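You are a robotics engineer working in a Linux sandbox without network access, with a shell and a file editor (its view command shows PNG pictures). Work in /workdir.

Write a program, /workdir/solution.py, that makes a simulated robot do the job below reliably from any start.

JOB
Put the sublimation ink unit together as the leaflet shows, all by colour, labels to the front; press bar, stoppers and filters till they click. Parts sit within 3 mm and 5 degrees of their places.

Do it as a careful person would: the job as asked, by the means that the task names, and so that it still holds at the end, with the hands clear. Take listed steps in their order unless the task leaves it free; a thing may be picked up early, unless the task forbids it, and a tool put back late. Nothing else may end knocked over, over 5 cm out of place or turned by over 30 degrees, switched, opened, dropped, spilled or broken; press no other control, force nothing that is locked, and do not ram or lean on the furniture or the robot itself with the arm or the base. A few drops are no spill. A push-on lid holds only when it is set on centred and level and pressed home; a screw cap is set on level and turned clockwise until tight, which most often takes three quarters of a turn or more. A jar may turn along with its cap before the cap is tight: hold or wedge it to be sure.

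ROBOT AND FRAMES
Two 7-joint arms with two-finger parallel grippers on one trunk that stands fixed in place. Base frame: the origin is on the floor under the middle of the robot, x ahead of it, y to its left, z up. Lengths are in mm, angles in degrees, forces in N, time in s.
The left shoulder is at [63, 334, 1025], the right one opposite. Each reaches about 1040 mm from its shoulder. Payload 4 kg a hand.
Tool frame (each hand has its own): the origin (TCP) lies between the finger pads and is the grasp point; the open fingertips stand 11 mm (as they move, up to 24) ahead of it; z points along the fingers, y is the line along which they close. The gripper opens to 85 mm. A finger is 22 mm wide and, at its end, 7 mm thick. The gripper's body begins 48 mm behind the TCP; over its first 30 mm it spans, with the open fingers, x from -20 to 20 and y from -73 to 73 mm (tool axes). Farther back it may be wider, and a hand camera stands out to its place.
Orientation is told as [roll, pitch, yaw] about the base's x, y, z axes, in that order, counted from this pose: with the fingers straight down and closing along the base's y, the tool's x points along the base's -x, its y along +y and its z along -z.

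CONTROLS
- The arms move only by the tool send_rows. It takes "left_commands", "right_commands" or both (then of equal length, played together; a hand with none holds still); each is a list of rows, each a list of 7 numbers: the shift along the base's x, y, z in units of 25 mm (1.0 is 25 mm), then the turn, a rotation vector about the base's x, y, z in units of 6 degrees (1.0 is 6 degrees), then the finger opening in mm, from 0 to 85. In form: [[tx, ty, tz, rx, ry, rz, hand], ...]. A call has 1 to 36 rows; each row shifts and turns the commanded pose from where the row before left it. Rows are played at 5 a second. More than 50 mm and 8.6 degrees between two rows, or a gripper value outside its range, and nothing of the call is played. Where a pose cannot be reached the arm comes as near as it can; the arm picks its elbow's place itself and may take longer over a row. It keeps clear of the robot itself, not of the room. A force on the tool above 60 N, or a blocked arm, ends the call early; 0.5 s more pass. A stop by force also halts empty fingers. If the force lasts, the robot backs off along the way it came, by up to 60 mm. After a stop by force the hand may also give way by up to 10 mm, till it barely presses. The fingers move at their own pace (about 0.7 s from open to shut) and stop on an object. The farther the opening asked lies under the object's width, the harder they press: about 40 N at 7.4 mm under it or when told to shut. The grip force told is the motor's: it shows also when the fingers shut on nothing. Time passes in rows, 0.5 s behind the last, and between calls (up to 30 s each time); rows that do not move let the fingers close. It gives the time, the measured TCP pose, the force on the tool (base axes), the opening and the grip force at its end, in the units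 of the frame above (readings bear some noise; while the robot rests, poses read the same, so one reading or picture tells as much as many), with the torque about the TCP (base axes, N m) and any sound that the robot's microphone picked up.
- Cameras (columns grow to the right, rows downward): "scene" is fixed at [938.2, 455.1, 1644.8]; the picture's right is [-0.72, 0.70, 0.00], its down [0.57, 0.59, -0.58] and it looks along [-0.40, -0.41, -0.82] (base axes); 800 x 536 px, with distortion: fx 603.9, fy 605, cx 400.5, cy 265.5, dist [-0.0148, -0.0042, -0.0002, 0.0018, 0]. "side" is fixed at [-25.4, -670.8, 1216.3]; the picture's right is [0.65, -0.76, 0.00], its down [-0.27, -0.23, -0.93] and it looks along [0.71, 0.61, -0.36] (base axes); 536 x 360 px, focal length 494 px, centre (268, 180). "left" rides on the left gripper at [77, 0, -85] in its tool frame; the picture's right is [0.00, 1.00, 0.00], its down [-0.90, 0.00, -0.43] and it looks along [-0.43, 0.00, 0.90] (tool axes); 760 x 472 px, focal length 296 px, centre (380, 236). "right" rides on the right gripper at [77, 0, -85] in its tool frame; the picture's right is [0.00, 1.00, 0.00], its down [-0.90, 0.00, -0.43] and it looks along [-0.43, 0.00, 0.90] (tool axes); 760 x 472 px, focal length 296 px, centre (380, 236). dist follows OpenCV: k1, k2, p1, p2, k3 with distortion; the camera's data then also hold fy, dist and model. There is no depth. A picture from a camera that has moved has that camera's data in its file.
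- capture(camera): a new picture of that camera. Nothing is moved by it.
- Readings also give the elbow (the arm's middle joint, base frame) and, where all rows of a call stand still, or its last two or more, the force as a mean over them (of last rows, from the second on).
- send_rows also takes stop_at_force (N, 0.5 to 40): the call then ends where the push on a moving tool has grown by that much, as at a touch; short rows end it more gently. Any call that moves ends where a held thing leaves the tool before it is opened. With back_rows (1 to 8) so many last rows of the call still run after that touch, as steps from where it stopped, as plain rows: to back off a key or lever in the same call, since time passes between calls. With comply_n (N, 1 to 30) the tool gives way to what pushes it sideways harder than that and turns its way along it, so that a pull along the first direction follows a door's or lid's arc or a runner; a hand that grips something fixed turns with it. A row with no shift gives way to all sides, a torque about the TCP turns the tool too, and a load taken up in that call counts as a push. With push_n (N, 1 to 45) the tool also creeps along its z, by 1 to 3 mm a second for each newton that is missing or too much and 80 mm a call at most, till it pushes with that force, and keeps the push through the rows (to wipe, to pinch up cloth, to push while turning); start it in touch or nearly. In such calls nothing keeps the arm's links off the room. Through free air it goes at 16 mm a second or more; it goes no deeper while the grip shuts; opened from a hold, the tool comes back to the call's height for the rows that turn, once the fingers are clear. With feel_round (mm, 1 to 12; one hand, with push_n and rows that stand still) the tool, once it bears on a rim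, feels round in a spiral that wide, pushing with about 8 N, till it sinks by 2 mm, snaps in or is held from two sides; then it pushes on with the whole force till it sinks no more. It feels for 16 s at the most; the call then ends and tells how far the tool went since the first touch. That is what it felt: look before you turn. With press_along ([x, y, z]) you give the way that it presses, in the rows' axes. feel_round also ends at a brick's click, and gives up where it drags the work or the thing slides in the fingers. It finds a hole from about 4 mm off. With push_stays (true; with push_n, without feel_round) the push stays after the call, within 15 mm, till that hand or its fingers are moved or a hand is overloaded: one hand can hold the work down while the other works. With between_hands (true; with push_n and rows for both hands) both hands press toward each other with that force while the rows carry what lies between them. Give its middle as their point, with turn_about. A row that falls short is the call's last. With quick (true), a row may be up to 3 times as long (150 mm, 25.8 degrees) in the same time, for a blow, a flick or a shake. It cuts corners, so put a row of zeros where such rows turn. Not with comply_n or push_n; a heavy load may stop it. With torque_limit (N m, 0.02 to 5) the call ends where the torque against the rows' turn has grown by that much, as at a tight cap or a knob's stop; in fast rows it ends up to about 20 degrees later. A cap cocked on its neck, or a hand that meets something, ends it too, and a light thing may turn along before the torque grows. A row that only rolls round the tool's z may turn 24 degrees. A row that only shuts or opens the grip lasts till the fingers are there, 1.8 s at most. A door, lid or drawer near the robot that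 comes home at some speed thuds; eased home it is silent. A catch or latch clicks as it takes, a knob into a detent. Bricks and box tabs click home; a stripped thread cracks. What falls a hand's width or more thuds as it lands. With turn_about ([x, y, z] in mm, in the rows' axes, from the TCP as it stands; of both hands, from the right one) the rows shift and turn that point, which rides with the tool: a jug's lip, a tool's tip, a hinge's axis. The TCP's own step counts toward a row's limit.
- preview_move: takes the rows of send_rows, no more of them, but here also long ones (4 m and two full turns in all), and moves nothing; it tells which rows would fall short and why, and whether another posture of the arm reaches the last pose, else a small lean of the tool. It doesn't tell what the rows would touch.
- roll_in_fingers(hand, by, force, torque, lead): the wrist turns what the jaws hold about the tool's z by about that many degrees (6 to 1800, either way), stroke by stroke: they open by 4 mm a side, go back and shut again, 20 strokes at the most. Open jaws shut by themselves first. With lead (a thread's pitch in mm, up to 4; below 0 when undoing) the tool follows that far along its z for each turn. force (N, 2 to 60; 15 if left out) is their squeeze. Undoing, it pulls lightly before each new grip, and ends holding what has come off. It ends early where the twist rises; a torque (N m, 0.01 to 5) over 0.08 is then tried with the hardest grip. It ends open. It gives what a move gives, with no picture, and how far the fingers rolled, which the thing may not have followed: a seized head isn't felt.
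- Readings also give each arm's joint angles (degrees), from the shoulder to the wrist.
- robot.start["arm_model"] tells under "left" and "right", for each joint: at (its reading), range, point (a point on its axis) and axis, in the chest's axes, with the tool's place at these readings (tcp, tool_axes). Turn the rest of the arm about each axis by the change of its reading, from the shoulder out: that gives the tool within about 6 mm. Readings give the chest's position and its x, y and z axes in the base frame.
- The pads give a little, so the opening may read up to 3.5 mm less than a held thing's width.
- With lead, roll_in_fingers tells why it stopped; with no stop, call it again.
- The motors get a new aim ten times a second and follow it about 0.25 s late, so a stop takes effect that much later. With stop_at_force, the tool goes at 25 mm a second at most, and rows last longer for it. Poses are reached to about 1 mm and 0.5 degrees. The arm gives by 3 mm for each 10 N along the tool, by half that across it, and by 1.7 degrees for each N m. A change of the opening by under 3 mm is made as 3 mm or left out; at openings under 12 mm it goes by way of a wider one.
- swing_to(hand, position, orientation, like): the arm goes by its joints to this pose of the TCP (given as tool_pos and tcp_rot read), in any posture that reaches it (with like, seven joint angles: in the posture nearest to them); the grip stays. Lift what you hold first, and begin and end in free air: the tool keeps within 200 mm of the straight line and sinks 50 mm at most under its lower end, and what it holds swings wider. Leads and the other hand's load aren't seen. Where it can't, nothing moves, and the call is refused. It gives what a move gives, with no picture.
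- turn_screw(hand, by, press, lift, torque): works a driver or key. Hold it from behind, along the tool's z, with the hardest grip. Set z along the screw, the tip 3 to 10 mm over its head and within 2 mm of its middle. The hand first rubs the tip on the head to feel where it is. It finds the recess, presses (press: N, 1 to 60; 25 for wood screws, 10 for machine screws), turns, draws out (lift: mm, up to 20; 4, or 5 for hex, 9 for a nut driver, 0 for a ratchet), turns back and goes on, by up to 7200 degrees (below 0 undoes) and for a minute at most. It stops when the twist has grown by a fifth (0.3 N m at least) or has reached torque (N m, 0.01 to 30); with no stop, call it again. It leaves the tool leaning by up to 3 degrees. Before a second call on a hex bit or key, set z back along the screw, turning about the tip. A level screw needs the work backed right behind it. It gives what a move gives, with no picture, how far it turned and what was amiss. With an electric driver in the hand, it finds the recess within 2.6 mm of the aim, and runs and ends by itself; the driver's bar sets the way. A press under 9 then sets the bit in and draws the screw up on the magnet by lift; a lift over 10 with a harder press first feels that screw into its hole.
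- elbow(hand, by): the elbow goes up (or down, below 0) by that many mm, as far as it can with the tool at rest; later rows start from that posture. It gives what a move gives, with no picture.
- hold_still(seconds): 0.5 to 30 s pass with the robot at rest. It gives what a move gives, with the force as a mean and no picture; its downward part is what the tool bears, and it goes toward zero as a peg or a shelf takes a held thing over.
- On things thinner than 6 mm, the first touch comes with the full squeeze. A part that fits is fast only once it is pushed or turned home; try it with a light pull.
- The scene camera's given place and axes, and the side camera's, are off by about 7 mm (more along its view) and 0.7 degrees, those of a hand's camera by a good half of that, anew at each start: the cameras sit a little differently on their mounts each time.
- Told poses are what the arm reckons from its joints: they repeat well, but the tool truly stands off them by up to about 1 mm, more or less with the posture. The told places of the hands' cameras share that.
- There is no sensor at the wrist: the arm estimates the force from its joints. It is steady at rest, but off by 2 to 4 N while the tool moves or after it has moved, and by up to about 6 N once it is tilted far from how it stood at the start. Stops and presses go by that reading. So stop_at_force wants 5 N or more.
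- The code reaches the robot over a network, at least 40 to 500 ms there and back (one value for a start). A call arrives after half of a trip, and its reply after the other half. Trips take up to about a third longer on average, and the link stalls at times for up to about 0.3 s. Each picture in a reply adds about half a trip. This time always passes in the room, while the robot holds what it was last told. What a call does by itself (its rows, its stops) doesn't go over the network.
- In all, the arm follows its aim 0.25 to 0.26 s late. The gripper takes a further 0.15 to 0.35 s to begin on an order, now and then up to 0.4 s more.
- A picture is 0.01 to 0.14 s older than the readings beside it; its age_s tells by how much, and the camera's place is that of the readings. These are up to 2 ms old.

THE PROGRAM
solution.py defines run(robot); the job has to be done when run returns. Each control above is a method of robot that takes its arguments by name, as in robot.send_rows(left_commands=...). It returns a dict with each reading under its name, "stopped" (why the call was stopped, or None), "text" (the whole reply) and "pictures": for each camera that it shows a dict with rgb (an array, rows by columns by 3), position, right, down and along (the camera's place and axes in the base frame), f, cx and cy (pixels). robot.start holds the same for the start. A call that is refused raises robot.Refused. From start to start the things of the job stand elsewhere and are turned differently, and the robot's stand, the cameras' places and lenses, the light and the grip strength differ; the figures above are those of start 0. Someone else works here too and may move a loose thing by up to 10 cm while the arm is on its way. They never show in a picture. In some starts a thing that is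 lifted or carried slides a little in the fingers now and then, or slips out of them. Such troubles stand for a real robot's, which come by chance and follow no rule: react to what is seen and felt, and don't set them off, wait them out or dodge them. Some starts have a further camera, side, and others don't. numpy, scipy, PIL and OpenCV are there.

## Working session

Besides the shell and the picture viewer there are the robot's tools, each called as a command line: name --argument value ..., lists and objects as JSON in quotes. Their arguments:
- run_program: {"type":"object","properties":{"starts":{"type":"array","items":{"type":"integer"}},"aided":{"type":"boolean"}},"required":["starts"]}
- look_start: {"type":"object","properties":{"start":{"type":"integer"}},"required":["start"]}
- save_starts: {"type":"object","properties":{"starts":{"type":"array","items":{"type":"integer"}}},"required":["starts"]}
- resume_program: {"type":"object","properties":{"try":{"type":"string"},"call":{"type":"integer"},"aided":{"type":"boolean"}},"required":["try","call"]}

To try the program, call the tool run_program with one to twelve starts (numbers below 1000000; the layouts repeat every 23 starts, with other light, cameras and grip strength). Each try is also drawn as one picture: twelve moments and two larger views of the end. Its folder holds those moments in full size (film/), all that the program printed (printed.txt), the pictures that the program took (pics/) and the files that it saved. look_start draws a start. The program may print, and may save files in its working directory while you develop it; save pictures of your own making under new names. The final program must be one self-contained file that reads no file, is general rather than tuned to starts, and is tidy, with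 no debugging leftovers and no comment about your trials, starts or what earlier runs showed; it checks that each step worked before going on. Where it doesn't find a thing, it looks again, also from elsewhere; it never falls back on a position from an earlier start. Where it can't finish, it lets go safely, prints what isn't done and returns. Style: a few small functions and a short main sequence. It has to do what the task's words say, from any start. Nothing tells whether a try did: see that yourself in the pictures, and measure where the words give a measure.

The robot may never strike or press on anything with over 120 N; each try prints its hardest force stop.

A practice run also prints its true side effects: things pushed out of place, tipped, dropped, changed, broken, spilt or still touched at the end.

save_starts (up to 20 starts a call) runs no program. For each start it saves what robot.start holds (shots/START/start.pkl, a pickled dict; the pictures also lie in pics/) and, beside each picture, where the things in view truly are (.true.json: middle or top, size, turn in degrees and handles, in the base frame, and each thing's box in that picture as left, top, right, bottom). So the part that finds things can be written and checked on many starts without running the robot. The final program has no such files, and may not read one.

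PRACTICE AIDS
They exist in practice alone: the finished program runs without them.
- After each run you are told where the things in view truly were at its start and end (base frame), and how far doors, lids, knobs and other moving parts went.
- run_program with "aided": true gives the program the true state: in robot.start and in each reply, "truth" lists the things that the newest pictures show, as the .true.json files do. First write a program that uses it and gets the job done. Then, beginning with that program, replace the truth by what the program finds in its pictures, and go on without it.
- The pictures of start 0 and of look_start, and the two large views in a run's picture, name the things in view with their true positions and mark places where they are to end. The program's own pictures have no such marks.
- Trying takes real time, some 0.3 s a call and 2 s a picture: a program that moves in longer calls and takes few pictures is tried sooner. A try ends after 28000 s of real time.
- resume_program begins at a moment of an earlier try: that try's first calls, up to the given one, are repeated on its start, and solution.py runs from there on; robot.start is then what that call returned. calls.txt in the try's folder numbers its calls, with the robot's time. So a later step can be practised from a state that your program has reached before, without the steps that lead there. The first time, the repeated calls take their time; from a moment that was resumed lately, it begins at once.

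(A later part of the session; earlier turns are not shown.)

View /workdir/v/a.png

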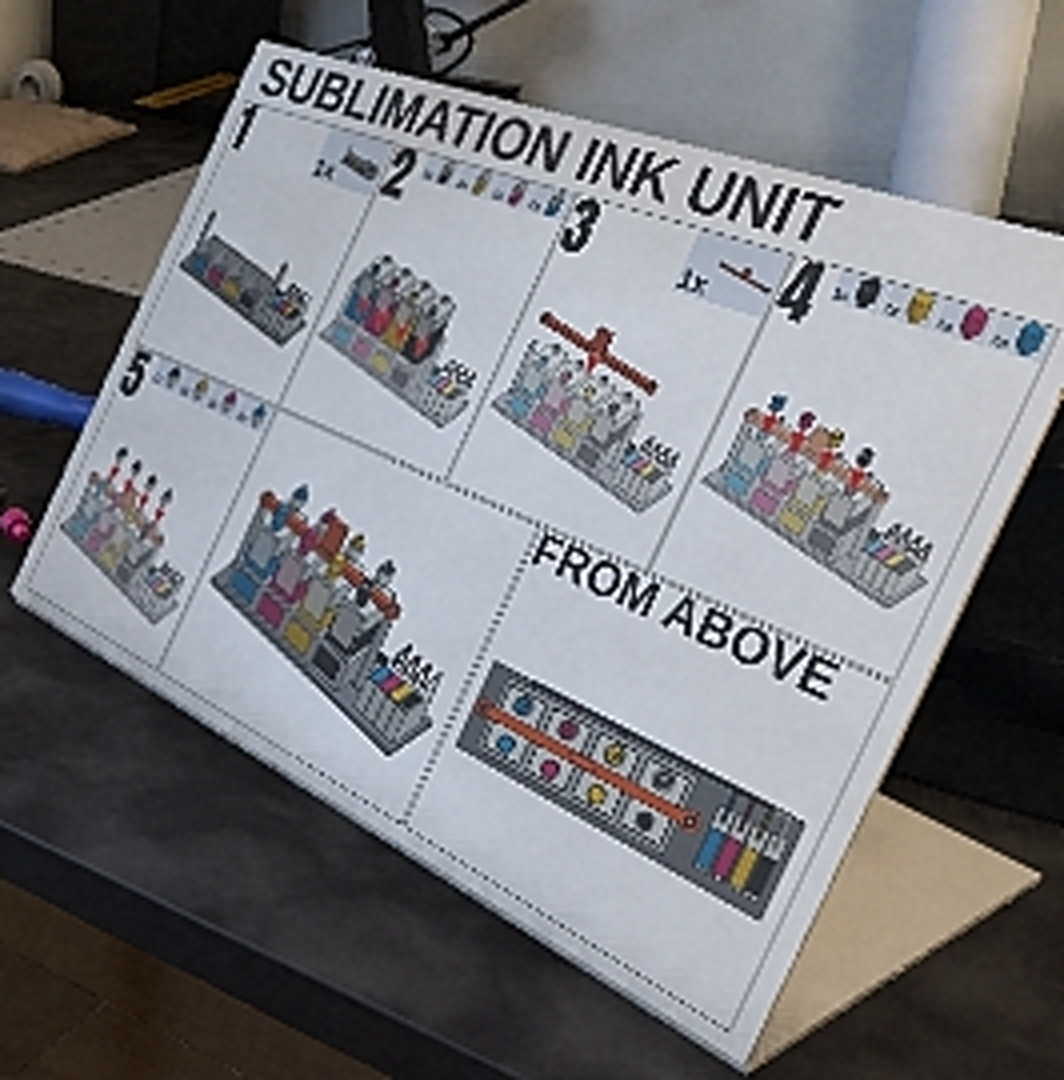

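View /workdir/v/b.png

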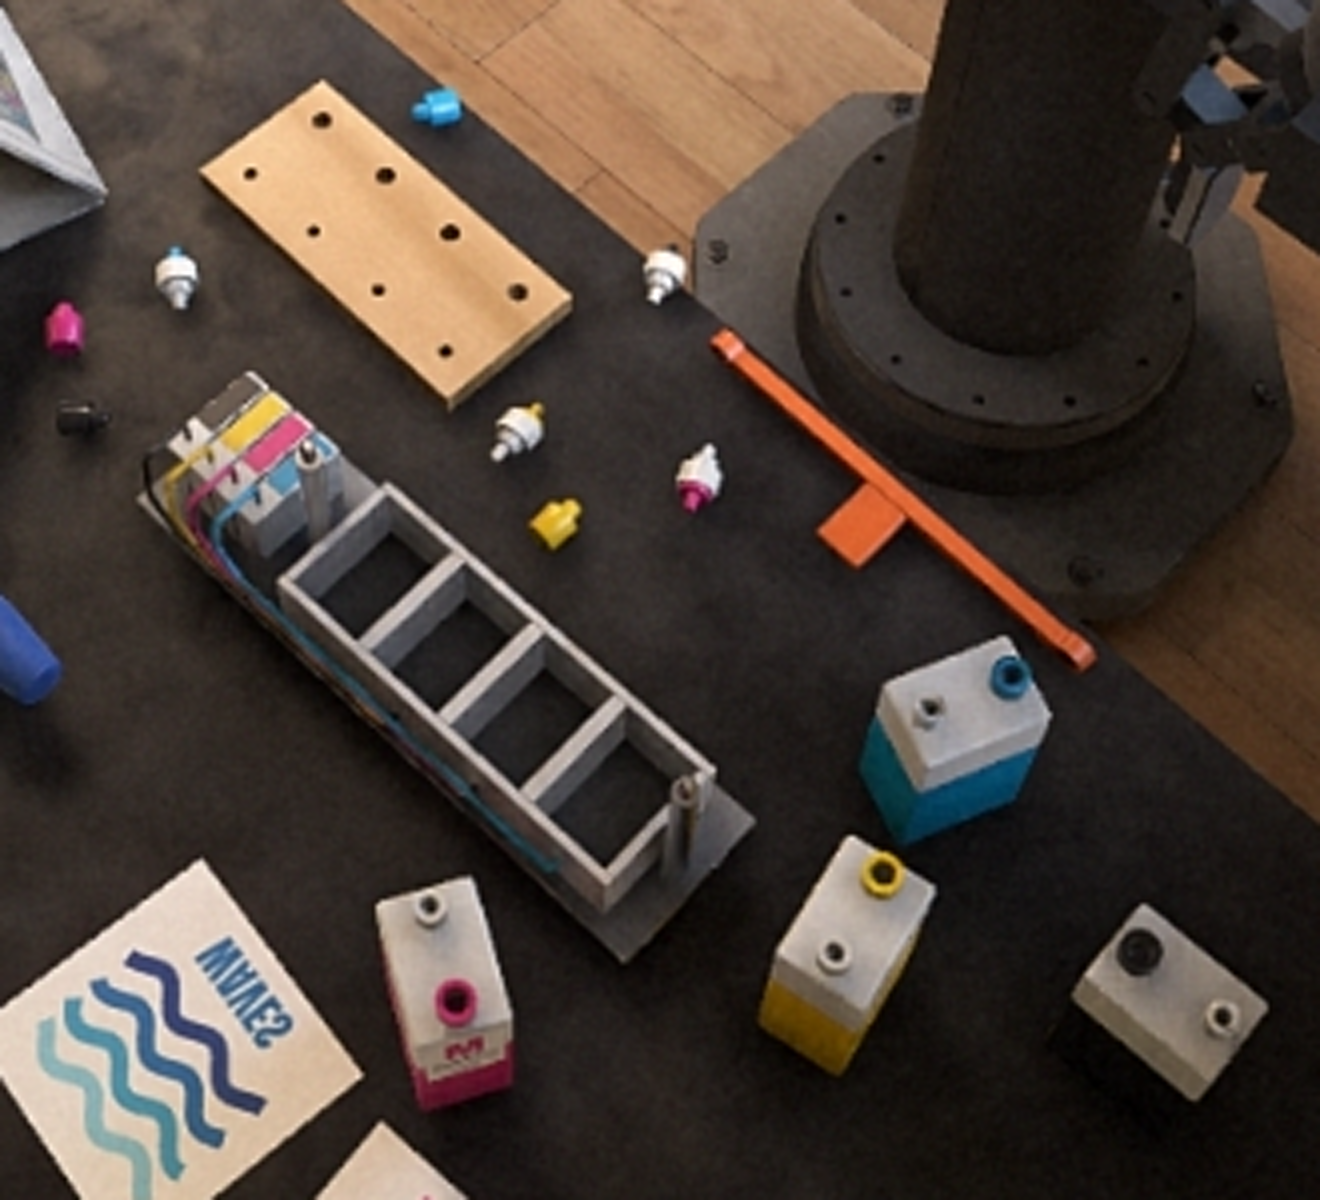

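```bash
cd /workdir; cat > base.py <<'E'
import numpy as np, cv2, pickle
from scipy.spatial.transform import Rotation as Rot
R0=np.diag([-1.,1,-1])
def ori(roll=0,pitch=0,yaw=0): return Rot.from_euler('xyz',[roll,pitch,yaw],degrees=True).as_matrix()@R0
def rpy(R): return Rot.from_matrix(R@R0).as_euler('xyz',degrees=True)
class Arm:
    def __init__(s,robot,side):
        s.r=robot; s.side=side; s.take(robot.start); s.open=min(85,robot.start[side+'_finger_gap'])
    def take(s,rep):
        s.rep=rep; s.p=np.array(rep[s.side+'_tool_pos'],float); s.R=ori(*rep[s.side+'_tcp_rot']); s.gap=rep[s.side+'_finger_gap']; s.q=rep[s.side+'_joint angles']; s.F=np.array(rep[s.side+'_contact_force'])
    def rows(s,p,R,step=40,turn=8):
        d=np.array(p,float)-s.p; w=Rot.from_matrix(R@s.R.T).as_rotvec(degrees=True)
        n=int(max(1,np.ceil(np.linalg.norm(d)/step),np.ceil(np.linalg.norm(w)/turn)))
        return [[*map(float,d/n/25),*map(float,w/n/6),float(s.open)]]*n
    def send(s,rows,**k):
        for i in range(0,len(rows),36):
            rep=s.r.send_rows(**{s.side+'_commands':rows[i:i+36]},**k); s.take(rep)
            if rep['stopped']: print('STOP',rep['stopped']); break
        return rep
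    def move(s,p,R=None,step=40,turn=8,**k):
        R=s.R if R is None else R
        rep=s.send(s.rows(p,R,step,turn),**k)
        print(s.side,'move',np.round(p,1),np.round(rpy(R),1),'err',np.round(s.p-p,1),np.round(Rot.from_matrix(s.R@R.T).as_rotvec(degrees=True),1),'q',s.q,'F',s.F,'t',rep['clock'])
        return rep
    def grip(s,w,n=2):
        s.open=w; rep=s.send([[0,0,0,0,0,0,float(w)]]*n); print('grip',w,s.gap,rep[s.side+'_finger_force']); return rep
    def shot(s,name):
        rep=s.r.capture(camera=s.side); pic=rep['pictures'][s.side]
        pickle.dump(dict(pic=pic,p=s.p,R=s.R,truth=rep.get('truth'),gap=s.gap),open(name+'.pkl','wb'))
        cv2.imwrite(name+'.png',pic['rgb'][...,::-1]); return rep
    def aim(s,target,dist,R):
        "TCP so that the camera looks at target from dist"
        c=np.array(target,float)-dist*(R@np.array([-.431,0,.902]))
        return s.move(c-R@np.array([77,0,-85.]),R)
E
cat > exp.py <<'E'
def run(robot):
    L=Arm(robot,'left');Rr=Arm(robot,'right')
    print(robot.start['truth'])
    Rr.aim([693,-335,890],260,ori(0,-25,-14)); r=Rr.shot('leaf0'); print(r['text']); print(r.keys())
    Rr.aim([680,-230,930],190,ori(0,-25,-14)); Rr.shot('leaf1')
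    Rr.aim([660,-430,930],190,ori(0,-25,-14)); Rr.shot('leaf2')
    Rr.aim([600,-420,860],200,ori(0,-25,-14)); Rr.shot('leaf3')
    Rr.aim([640,-230,860],200,ori(0,-25,-14)); r=Rr.shot('leaf4')
    r=Rr.move([450,-250,1050],ori()); print(r['text'],r.keys(),r['pictures'].keys())
    L.aim([696,170,800],230,ori(0,25,0)); L.shot('hold0')
    L.aim([696,170,800],200,ori(0,0,0)); L.shot('hold1')
    L.aim([696,170,800],220,ori(0,-35,0)); L.shot('hold2')
    L.aim([600,140,770],160,ori(0,0,0)); L.shot('plugs0')
    L.aim([530,230,770],170,ori(0,0,0)); L.shot('bar0')
    L.move([640,330,1000],ori())
    L.aim([640,330,840],170,ori(0,0,0)); L.shot('tank0')
E
cat base.py exp.py > solution.py
```

```text
(no output)
```

run_program --starts '[0]' --aided true

```text
start 0: the program ran to its end; ended at 26 s after 24 calls; force stops 0; side effects: none; picture: runs/004_start0/film.png
truly, at the start (base frame, mm): ink tank holder middle [696.0, 151.0, 808.0], turned -88.0 degrees; cyan ink tank middle [592.0, 320.0, 804.0], turned -112.0 degrees; magenta ink tank middle [787.0, 259.0, 804.0], turned 152.0 degrees; yellow ink tank middle [679.0, 344.0, 804.0], turned -78.0 degrees; black ink tank middle [621.0, 433.0, 804.0], turned 3.0 degrees; retaining bar middle [530.0, 231.0, 766.0], turned 89.0 degrees; cyan fill stopper middle [516.0, -41.0, 767.0], turned -27.0 degrees; magenta fill stopper middle [707.0, -65.0, 767.0], turned -127.0 degrees; yellow fill stopper middle [621.0, 145.0, 767.0], turned -179.0 degrees; black fill stopper middle [729.0, -25.0, 767.0], turned 136.0 degrees; cyan air filter middle [658.0, -50.0, 768.0], turned 55.0 degrees; magenta air filter middle [566.0, 171.0, 768.0], turned -153.0 degrees; yellow air filter middle [605.0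, 105.0, 768.0], turned 8.0 degrees; black air filter middle [506.0, 93.0, 768.0], turned 27.0 degrees; plug block middle [580.0, -5.0, 766.0], turned -90.0 degrees; leaflet middle [693.0, -335.0, 893.0], turned -104.0 degrees
truly, at the end (base frame, mm): ink tank holder middle [706.0, 180.0, 808.0], turned -88.0 degrees; cyan ink tank middle [592.0, 320.0, 804.0], turned -112.0 degrees; magenta ink tank middle [787.0, 259.0, 804.0], turned 152.0 degrees; yellow ink tank middle [679.0, 344.0, 804.0], turned -78.0 degrees; black ink tank middle [621.0, 433.0, 804.0], turned 3.0 degrees; retaining bar middle [530.0, 231.0, 766.0], turned 89.0 degrees; cyan fill stopper middle [516.0, -41.0, 767.0], turned -27.0 degrees; magenta fill stopper middle [707.0, -65.0, 767.0], turned -127.0 degrees; yellow fill stopper middle [621.0, 145.0, 767.0], turned -179.0 degrees; black fill stopper middle [729.0, -25.0, 767.0], turned 136.0 degrees; cyan air filter middle [658.0, -50.0, 768.0], turned 55.0 degrees; magenta air filter middle [566.0, 171.0, 768.0], turned -153.0 degrees; yellow air filter middle [605.0, 105.0, 768.0], turned 8.0 degrees; black air filter middle [506.0, 93.0, 768.0], turned 27.0 degrees; flower transfer middle [870.0, 320.0, 760.0], its own corners [[815.0, 364.0, 760.0], [826.0, 265.0, 760.0], [925.0, 275.0, 760.0], [915.0, 375.0, 760.0]], 100% lying open; wave transfer middle [865.0, 195.0, 760.0], its own corners [[820.0, 249.0, 760.0], [811.0, 149.0, 760.0], [910.0, 141.0, 760.0], [919.0, 240.0, 760.0]], 100% lying open
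truly, parts that move: sticky roll turns from 0 (shut) to 360 (open) degrees: 0 at the start, 0 to 0 on the way, 0 at the end
16.1, 25.1, -4.9, 100.9, 28.0, 36.3, 125.5] F [ 0.1 -1.3 -0.6] t 10.8
right move [ 450 -250 1050] [0. 0. 0.] err [-0.3  0.2  0.3] [ 0.5 -0.5  0.4] q [-3.8, 13.4, -19.0, 91.1, 4.1, 75.6, 164.7] F [ 1.8 -0.4  0.1] t 12.7
clock: 12.7
left_tool_pos: [518.5, 352.2, 1058.1]
left_tcp_rot: [0.0, 0.0, -0.1]
left_contact_force: [-0.9, 3.2, -0.4]
left_torque: [-0.35, -0.17, 0.0]
left_finger_gap: 85.1
left_finger_force: 0.2
left_joint angles: [36.8, 30.3, 67.1, 80.2, -27.7, 87.3, -151.3]
left_elbow: [239.9, 207.2, 1385.0]
right_tool_pos: [449.7, -249.8, 1050.3]
right_tcp_rot: [0.5, -0.5, 0.4]
right_contact_force: [1.8, -0.4, 0.1]
right_torque: [0.13, 0.17, -0.08]
right_finger_gap: 85.1
right_finger_force: 0.1
right_joint angles: [-3.8, 13.4, -19.0, 91.1, 4.1, 75.6, 164.7]
right_elbow: [155.2, -342.0, 1435.0]
right joints allow a turn about the tool's z of: [350.0, -10.0]
chest position: [0.0, 0.0, 1024.7]
chest axes: [[1.0, 0.0, 0.0], [0.0, 1.0, 0.0], [0.0, 0.0, 1.0]] dict_keys(['stopped', 'text', 'clock', 'left_tool_pos', 'left_tcp_rot', 'left_contact_force', 'left_torque', 'left_finger_gap', 'left_finger_force', 'left_joint angles', 'left_elbow', 'right_tool_pos', 'right_tcp_rot', 'right_contact_force', 'right_torque', 'right_finger_gap', 'right_finger_force', 'right_joint angles', 'right_elbow', "right joints allow a turn about the tool's z of", 'chest position', 'chest axes', 'truth', 'pictures']) dict_keys([])
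left move [727.7 170.  920.3] [ 0. 25.  0.] err [-79.9  68.9  51.1] [-0.1 -9.4 -0.1] q [17.9, 63.4, 59.2, 25.1, -50.6, 117.7, -175.5] F [-1.7  1.7  0.7] t 14.9
left move [686.8 170.  895.4] [0. 0. 0.] err [0.  0.2 0.3] [ 0.1 -0.3  0. ] q [34.1, 61.8, 61.4, 50.5, -50.7, 88.2, -171.5] F [0.3 0.3 0.1] t 16.7
left move [616.3 170.  882.7] [  0. -35.   0.] err [-0.3 -0.3  0.2] [-0.2  0.1 -0.3] q [65.7, 49.1, 69.8, 112.6, -86.2, 33.5, -127.7] F [-0.2  0.8  1.6] t 18.8
left move [608.  140.  829.3] [0. 0. 0.] err [ 0.3  0.7 -0.2] [0.5 0.3 0.3] q [48.7, 62.9, 67.2, 74.8, -56.6, 77.9, -163.5] F [-0.1  1.   0.4] t 20.7
left move [533.7 230.  838.3] [0. 0. 0.] err [-0.9 -0.4  0.2] [-0.4 -0.4 -0.2] q [50.5, 54.6, 70.3, 98.0, -55.7, 69.2, -144.9] F [-0.7  1.5  0.4] t 22.2
left move [ 640  330 1000] [0. 0. 0.] err [ 0.9 -0.2  0.3] [ 0.3  0.2 -0.2] q [27.0, 51.7, 71.4, 58.7, -48.0, 96.2, -152.2] F [-1.3  1.2  0.3] t 24.4
left move [643.7 330.  908.3] [0. 0. 0.] err [ 0.1 -0.3 -0.4] [-0.1 -0.   0.3] q [28.8, 57.1, 69.2, 68.9, -52.1, 85.3, -147.9] F [-2.1 -0.4 -0.1] t 25.6
```

```bash
cd /workdir; ls runs/004_start0 runs/004_start0/*/; cat runs/004_start0/calls.txt | head -30; head -c 3500 runs/004_start0/printed.txt
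```

```text
runs/004_start0:
bar0.pkl
bar0.png
calls.txt
film
film.png
hold0.pkl
hold0.png
hold1.pkl
hold1.png
hold2.pkl
hold2.png
leaf0.pkl
leaf0.png
leaf1.pkl
leaf1.png
leaf2.pkl
leaf2.png
leaf3.pkl
leaf3.png
leaf4.pkl
leaf4.png
pics
plugs0.pkl
plugs0.png
printed.txt
solution.py
tank0.pkl
tank0.png

runs/004_start0/film/:
00_0s.png
01_0s.png
02_7s.png
03_7s.png
04_13s.png
05_13s.png
06_19s.png
07_19s.png
08_24s.png
09_24s.png
10_26s.png
11_26s.png

runs/004_start0/pics/:
000_left.json
000_left.png
000_right.json
000_right.png
000_scene.json
000_scene.png
000_side.json
000_side.png
002_right.json
002_right.png
004_right.json
004_right.png
007_right.json
007_right.png
009_right.json
009_right.png
011_right.json
011_right.png
015_left.json
015_left.png
017_left.json
017_left.png
020_left.json
020_left.png
022_left.json
022_left.png
024_left.json
024_left.png
028_left.json
028_left.png
1 2.8 s send_rows
2 3.0 s capture
3 4.5 s send_rows
4 4.6 s capture
5 6.7 s send_rows
6 6.8 s capture
7 8.9 s send_rows
8 9.1 s capture
9 10.8 s send_rows
10 11.0 s capture
11 12.7 s send_rows
12 14.9 s send_rows
13 15.0 s capture
14 16.7 s send_rows
15 16.9 s capture
16 18.8 s send_rows
17 18.9 s capture
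18 20.7 s send_rows
19 20.9 s capture
20 22.2 s send_rows
21 22.4 s capture
22 24.4 s send_rows
23 25.6 s send_rows
24 25.8 s capture
[{'name': 'ink tank holder', 'centre': [696.0, 151.0, 808.0], 'size': [268.0, 74.0, 96.0], 'yaw': -88.0, 'tilt': 0, 'foot_top_z': [760.0, 856.0]}, {'name': 'cyan ink tank', 'centre': [592.0, 320.0, 804.0], 'size': [34.0, 50.0, 88.0], 'yaw': -112.0, 'tilt': 0, 'foot_top_z': [760.0, 848.0]}, {'name': 'magenta ink tank', 'centre': [787.0, 259.0, 804.0], 'size': [34.0, 50.0, 88.0], 'yaw': 152.0, 'tilt': 0, 'foot_top_z': [760.0, 848.0]}, {'name': 'yellow ink tank', 'centre': [679.0, 344.0, 804.0], 'size': [34.0, 50.0, 88.0], 'yaw': -78.0, 'tilt': 0, 'foot_top_z': [760.0, 848.0]}, {'name': 'black ink tank', 'centre': [621.0, 433.0, 804.0], 'size': [34.0, 50.0, 88.0], 'yaw': 3.0, 'tilt': 0, 'foot_top_z': [760.0, 848.0]}, {'name': 'retaining bar', 'centre': [530.0, 231.0, 766.0], 'size': [201.0, 15.0, 38.0], 'yaw': 89.0, 'tilt': 99, 'foot_top_z': [756.0, 776.0]}, {'name': 'cyan fill stopper', 'centre': [516.0, -41.0, 767.0], 'size': [14.0, 14.0, 20.0], 'yaw': -27.0, 'tilt': 90, 'foot_top_z': [760.0, 774.0]}, {'name': 'magenta fill stopper', 'centre': [707.0, -65.0, 767.0], 'size': [14.0, 14.0, 20.0], 'yaw': -127.0, 'tilt': 90, 'foot_top_z': [760.0, 774.0]}, {'name': 'yellow fill stopper', 'centre': [621.0, 145.0, 767.0], 'size': [14.0, 14.0, 20.0], 'yaw': -179.0, 'tilt': 90, 'foot_top_z': [760.0, 774.0]}, {'name': 'black fill stopper', 'centre': [729.0, -25.0, 767.0], 'size': [14.0, 14.0, 20.0], 'yaw': 136.0, 'tilt': 90, 'foot_top_z': [760.0, 774.0]}, {'name': 'cyan air filter', 'centre': [658.0, -50.0, 768.0], 'size': [17.0, 17.0, 30.0], 'yaw': 55.0, 'tilt': 90, 'foot_top_z': [760.0, 777.0]}, {'name': 'magenta air filter', 'centre': [566.0, 171.0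, 768.0], 'size': [17.0, 17.0, 30.0], 'yaw': -153.0, 'tilt': 90, 'foot_top_z': [760.0, 777.0]}, {'name': 'yellow air filter', 'centre': [605.0, 105.0, 768.0], 'size': [17.0, 17.0, 30.0], 'yaw': 8.0, 'tilt': 90, 'foot_top_z': [760.0, 777.0]}, {'name': 'black air filter', 'centre': [506.0, 93.0, 768.0], 'size': [17.0, 17.0, 30.0], 'yaw': 27.0, 'tilt': 90, 'foot_top_z': [760.0, 777.0]}, {'name': 'plug block', 'centre': [580.0, -5.0, 766.0], 'size': [160.0, 72.0, 12.0], 'yaw': -90.0, 'tilt': 0, 'foot_top_z': [760.0, 772.0]}, {'name': 'leaflet', 'centre': [693.0, -335.0, 893.0], 'size': [420.0, 193.0, 265.0], 'yaw': -104.0, 'tilt': 0, 'foot_top_z': [760.0, 1025.0]}]
right move [ 600.9 -312.  1010.7] [ -0. -25. -14.] err [-0.2  0.4 -0.1] [ 0.  -0.2  0.1] q [-2.9, 18.9, -12.9, 96.6, 19.8, 42.9, 145.7] F [-1.3 -1.5 -0.1] t 2.8
taken
dict_keys(['stopped', 'text', 'taken', 'truth', 'pictures'])
right move [ 640.3 -220.1 1006.2] [ -0. -25. -14.] err [ 0.4  0.6 -0.9] [-0.   0.2 -0.1] q [9.4, 26.8, -12.0, 85.3, 25.0, 49.8, 133.5] F [-1.5 -0.9 -0.7] t 4.5
right move [ 620.3 -420.1 1006.2] [ -0. -25. -14.] err [-0.1 -0.5  1.5] [ 0.1  0.1 -0.1] q [-18.9, 22.0, -15.5, 92.8, 13.8, 41.9, 163.3] F [-0.9 -2.1  0. ] t 6.7
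right move [ 552.8 -408.2  942.6] [ -0. -25. -14.] err [ 0.2 -1.3 -0.1] [ 0.1  0.1 -0.1] q [-18.5, 18.7, -13.8, 111.8, 17.3, 26.2, 158.3] F [ 0.8 -1.4 -0.3] t 8.9
right move [ 592.8 -218.2  942.6] [ -0. -25. -14.] err [ 0.3  0.7 -0.5] [-0.3 -0.1 -0.1] q [16.1, 25.1, -4.9, 100.9, 28.0, 36.3, 125.5] F [ 0.1 -1.3 -0.6] t 10.8
right move [ 450 -250 1050] [0. 0. 0.] err [-0.3  0.2  0.3] [ 0.5 -0.5  0.4] q [-3.8, 13.4, -19.0, 91.1, 4.1, 75.6, 164.7] F [ 1.8 -0.4  0.1] t 12.7
clock: 12.7
left_tool_pos: [518.5, 352.2, 1058.1]
left_tcp_rot: [0.0, 0.0, -0.1]
left_contact_force: [-0.9, 3.2, -0.4]
left_torque: [-0.35,
```

View /workdir/runs/004_start0/film.png

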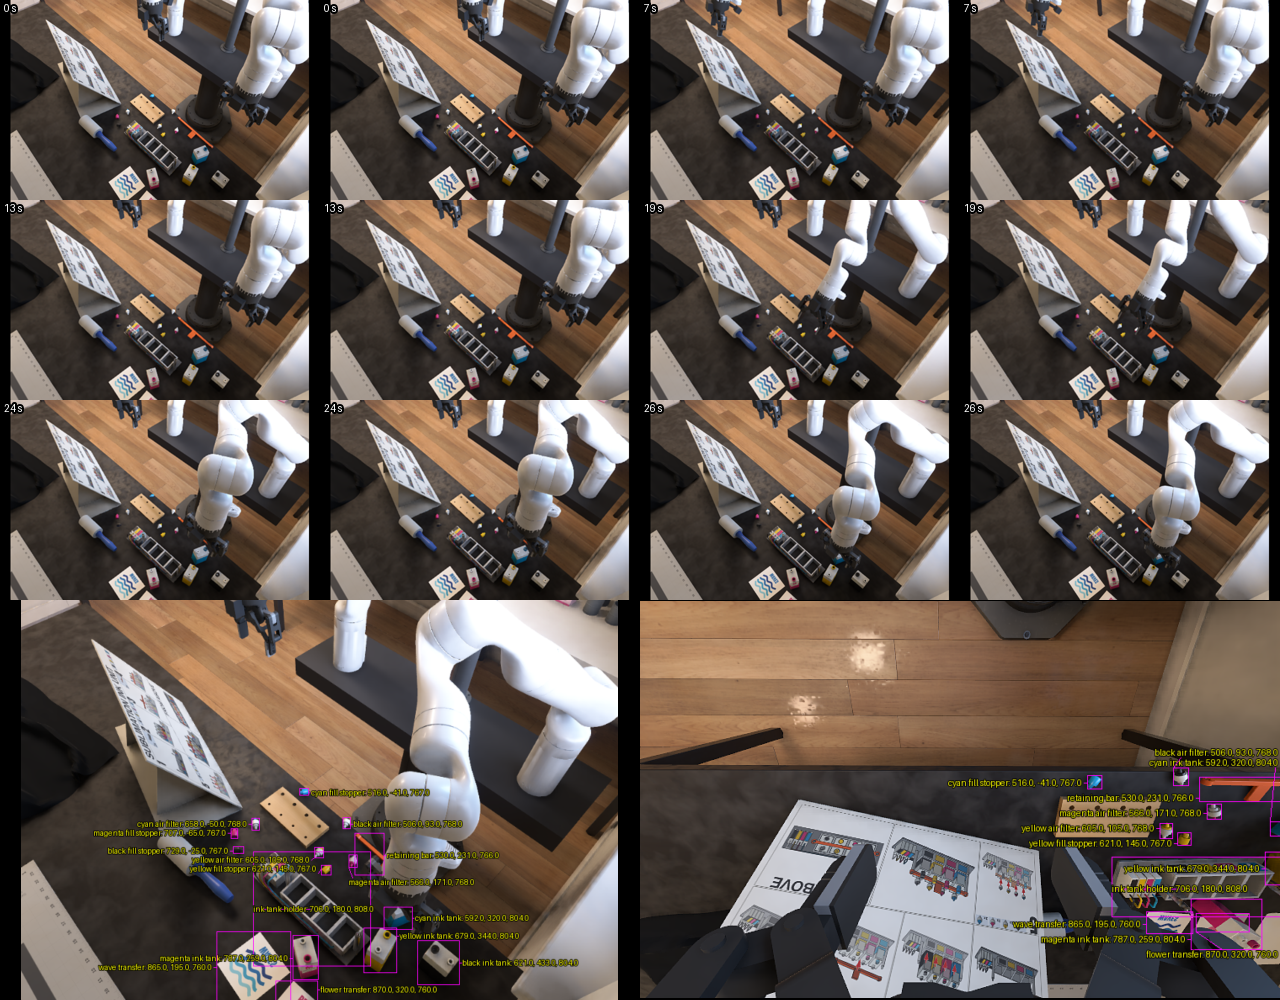

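```bash
cd /workdir; python3 -c "
import cv2,numpy as np
d='runs/004_start0/'
r=lambda n:cv2.imread(d+n+'.png')
f=lambda n:cv2.rotate(r(n),cv2.ROTATE_180)
cv2.imwrite('v/a.png',np.vstack([np.hstack([f('leaf1'),f('leaf2')]),np.hstack([f('leaf4'),f('leaf3')])]))
cv2.imwrite('v/b.png',np.vstack([np.hstack([r('hold0'),r('hold1')]),np.hstack([r('hold2'),r('plugs0')]),np.hstack([r('bar0'),r('tank0')])]))
"
```

```text
(no output)
```

View /workdir/v/a.png

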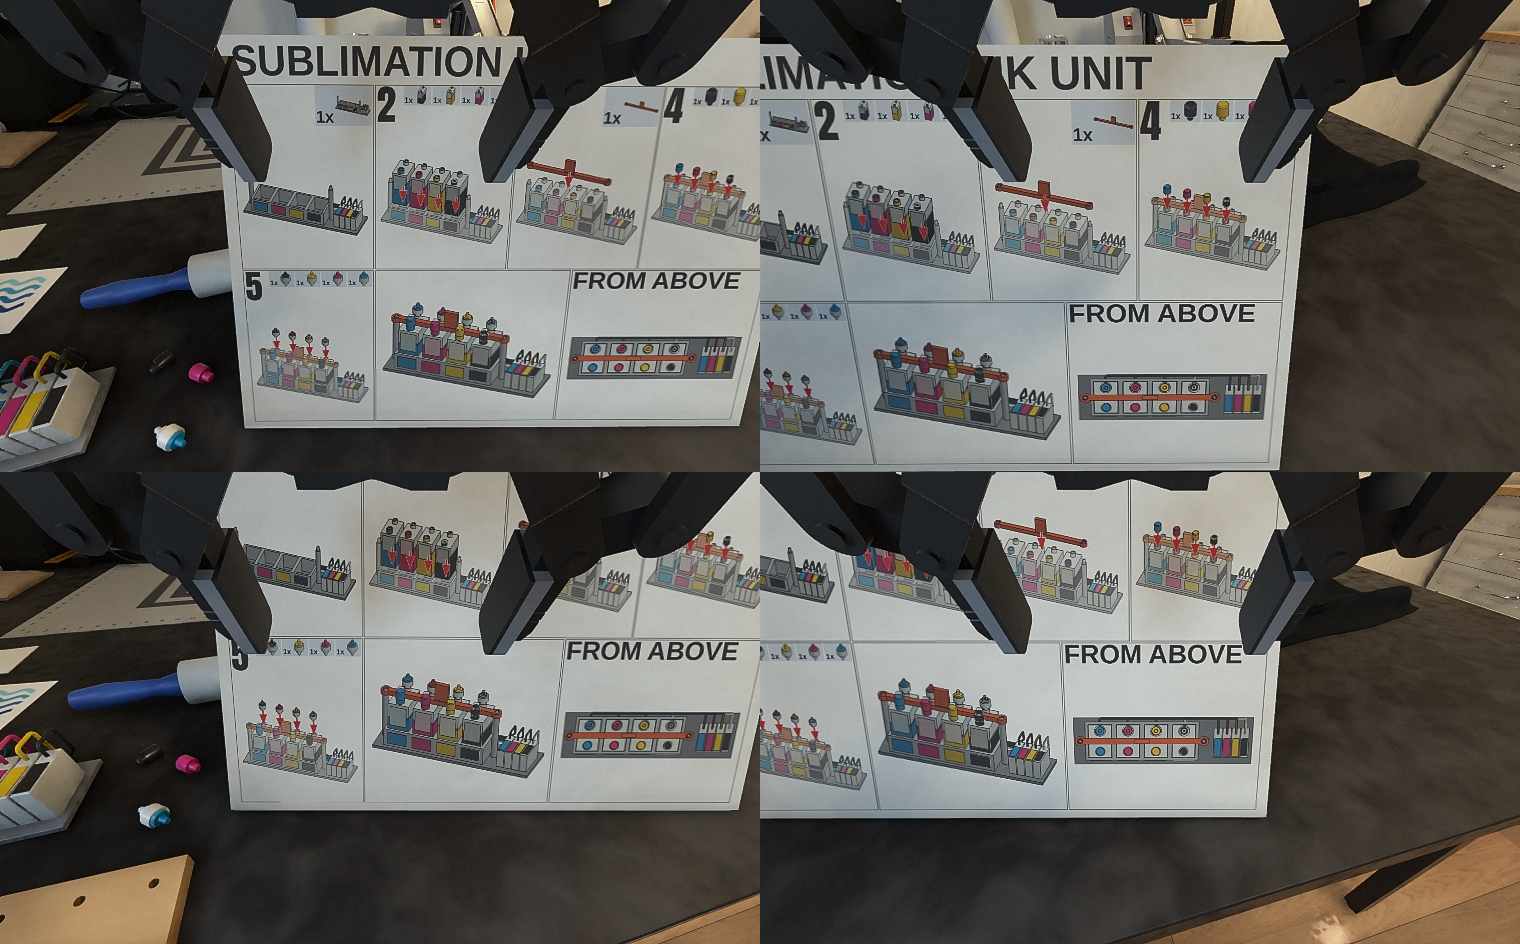

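View /workdir/v/b.png

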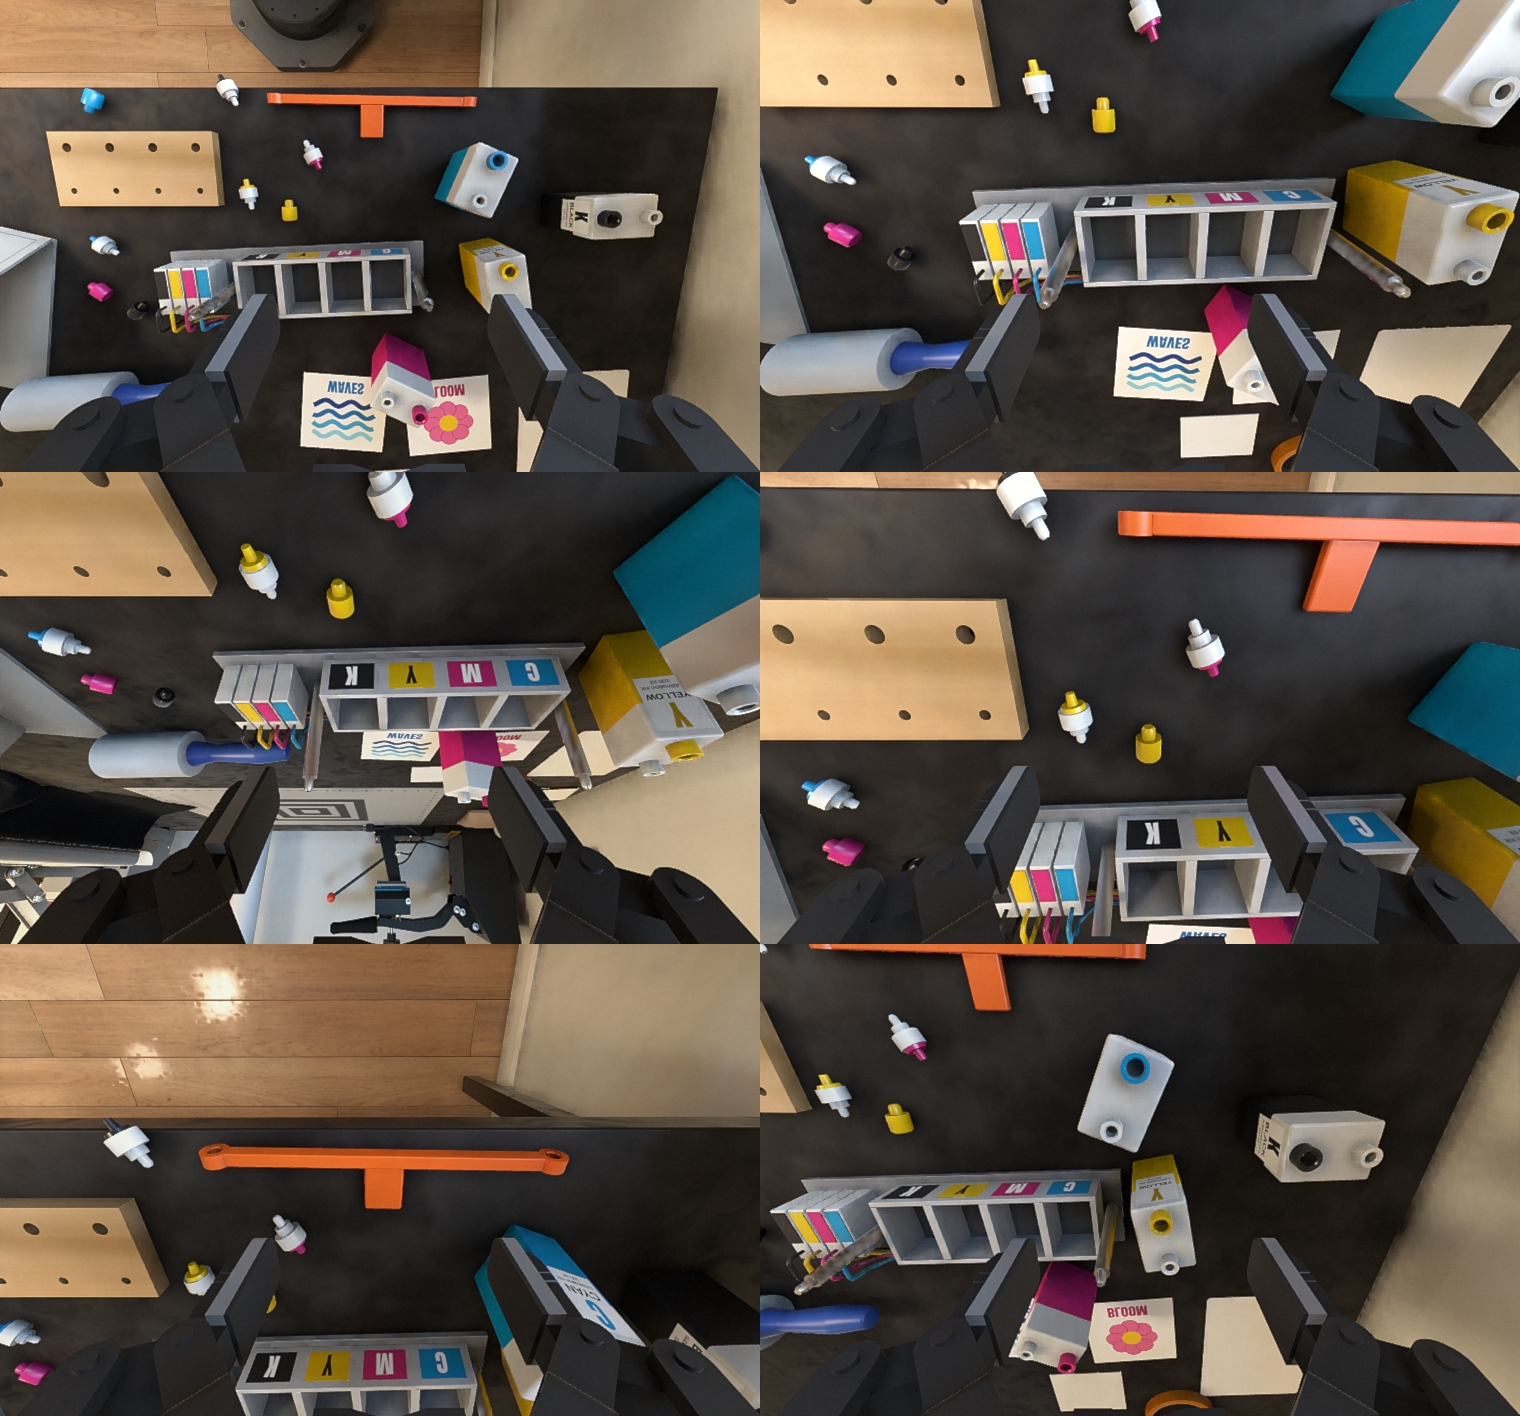

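```bash
cd /workdir; python3 -c "
import cv2,numpy as np
for k,ss in enumerate([range(0,12),range(12,23)]):
  ims=[]
  for s in ss:
    im=cv2.imread(f'shots/{s}/pics/000_left.png')[130:400,0:620].copy()
    cv2.putText(im,str(s),(5,25),0,.9,(0,255,0),2); ims.append(im)
  while len(ims)%3: ims.append(ims[0]*0)
  cv2.imwrite('v/'+'ab'[k]+'.png',np.vstack([np.hstack(ims[i:i+3]) for i in range(0,len(ims),3)]))
"
```

```text
(no output)
```

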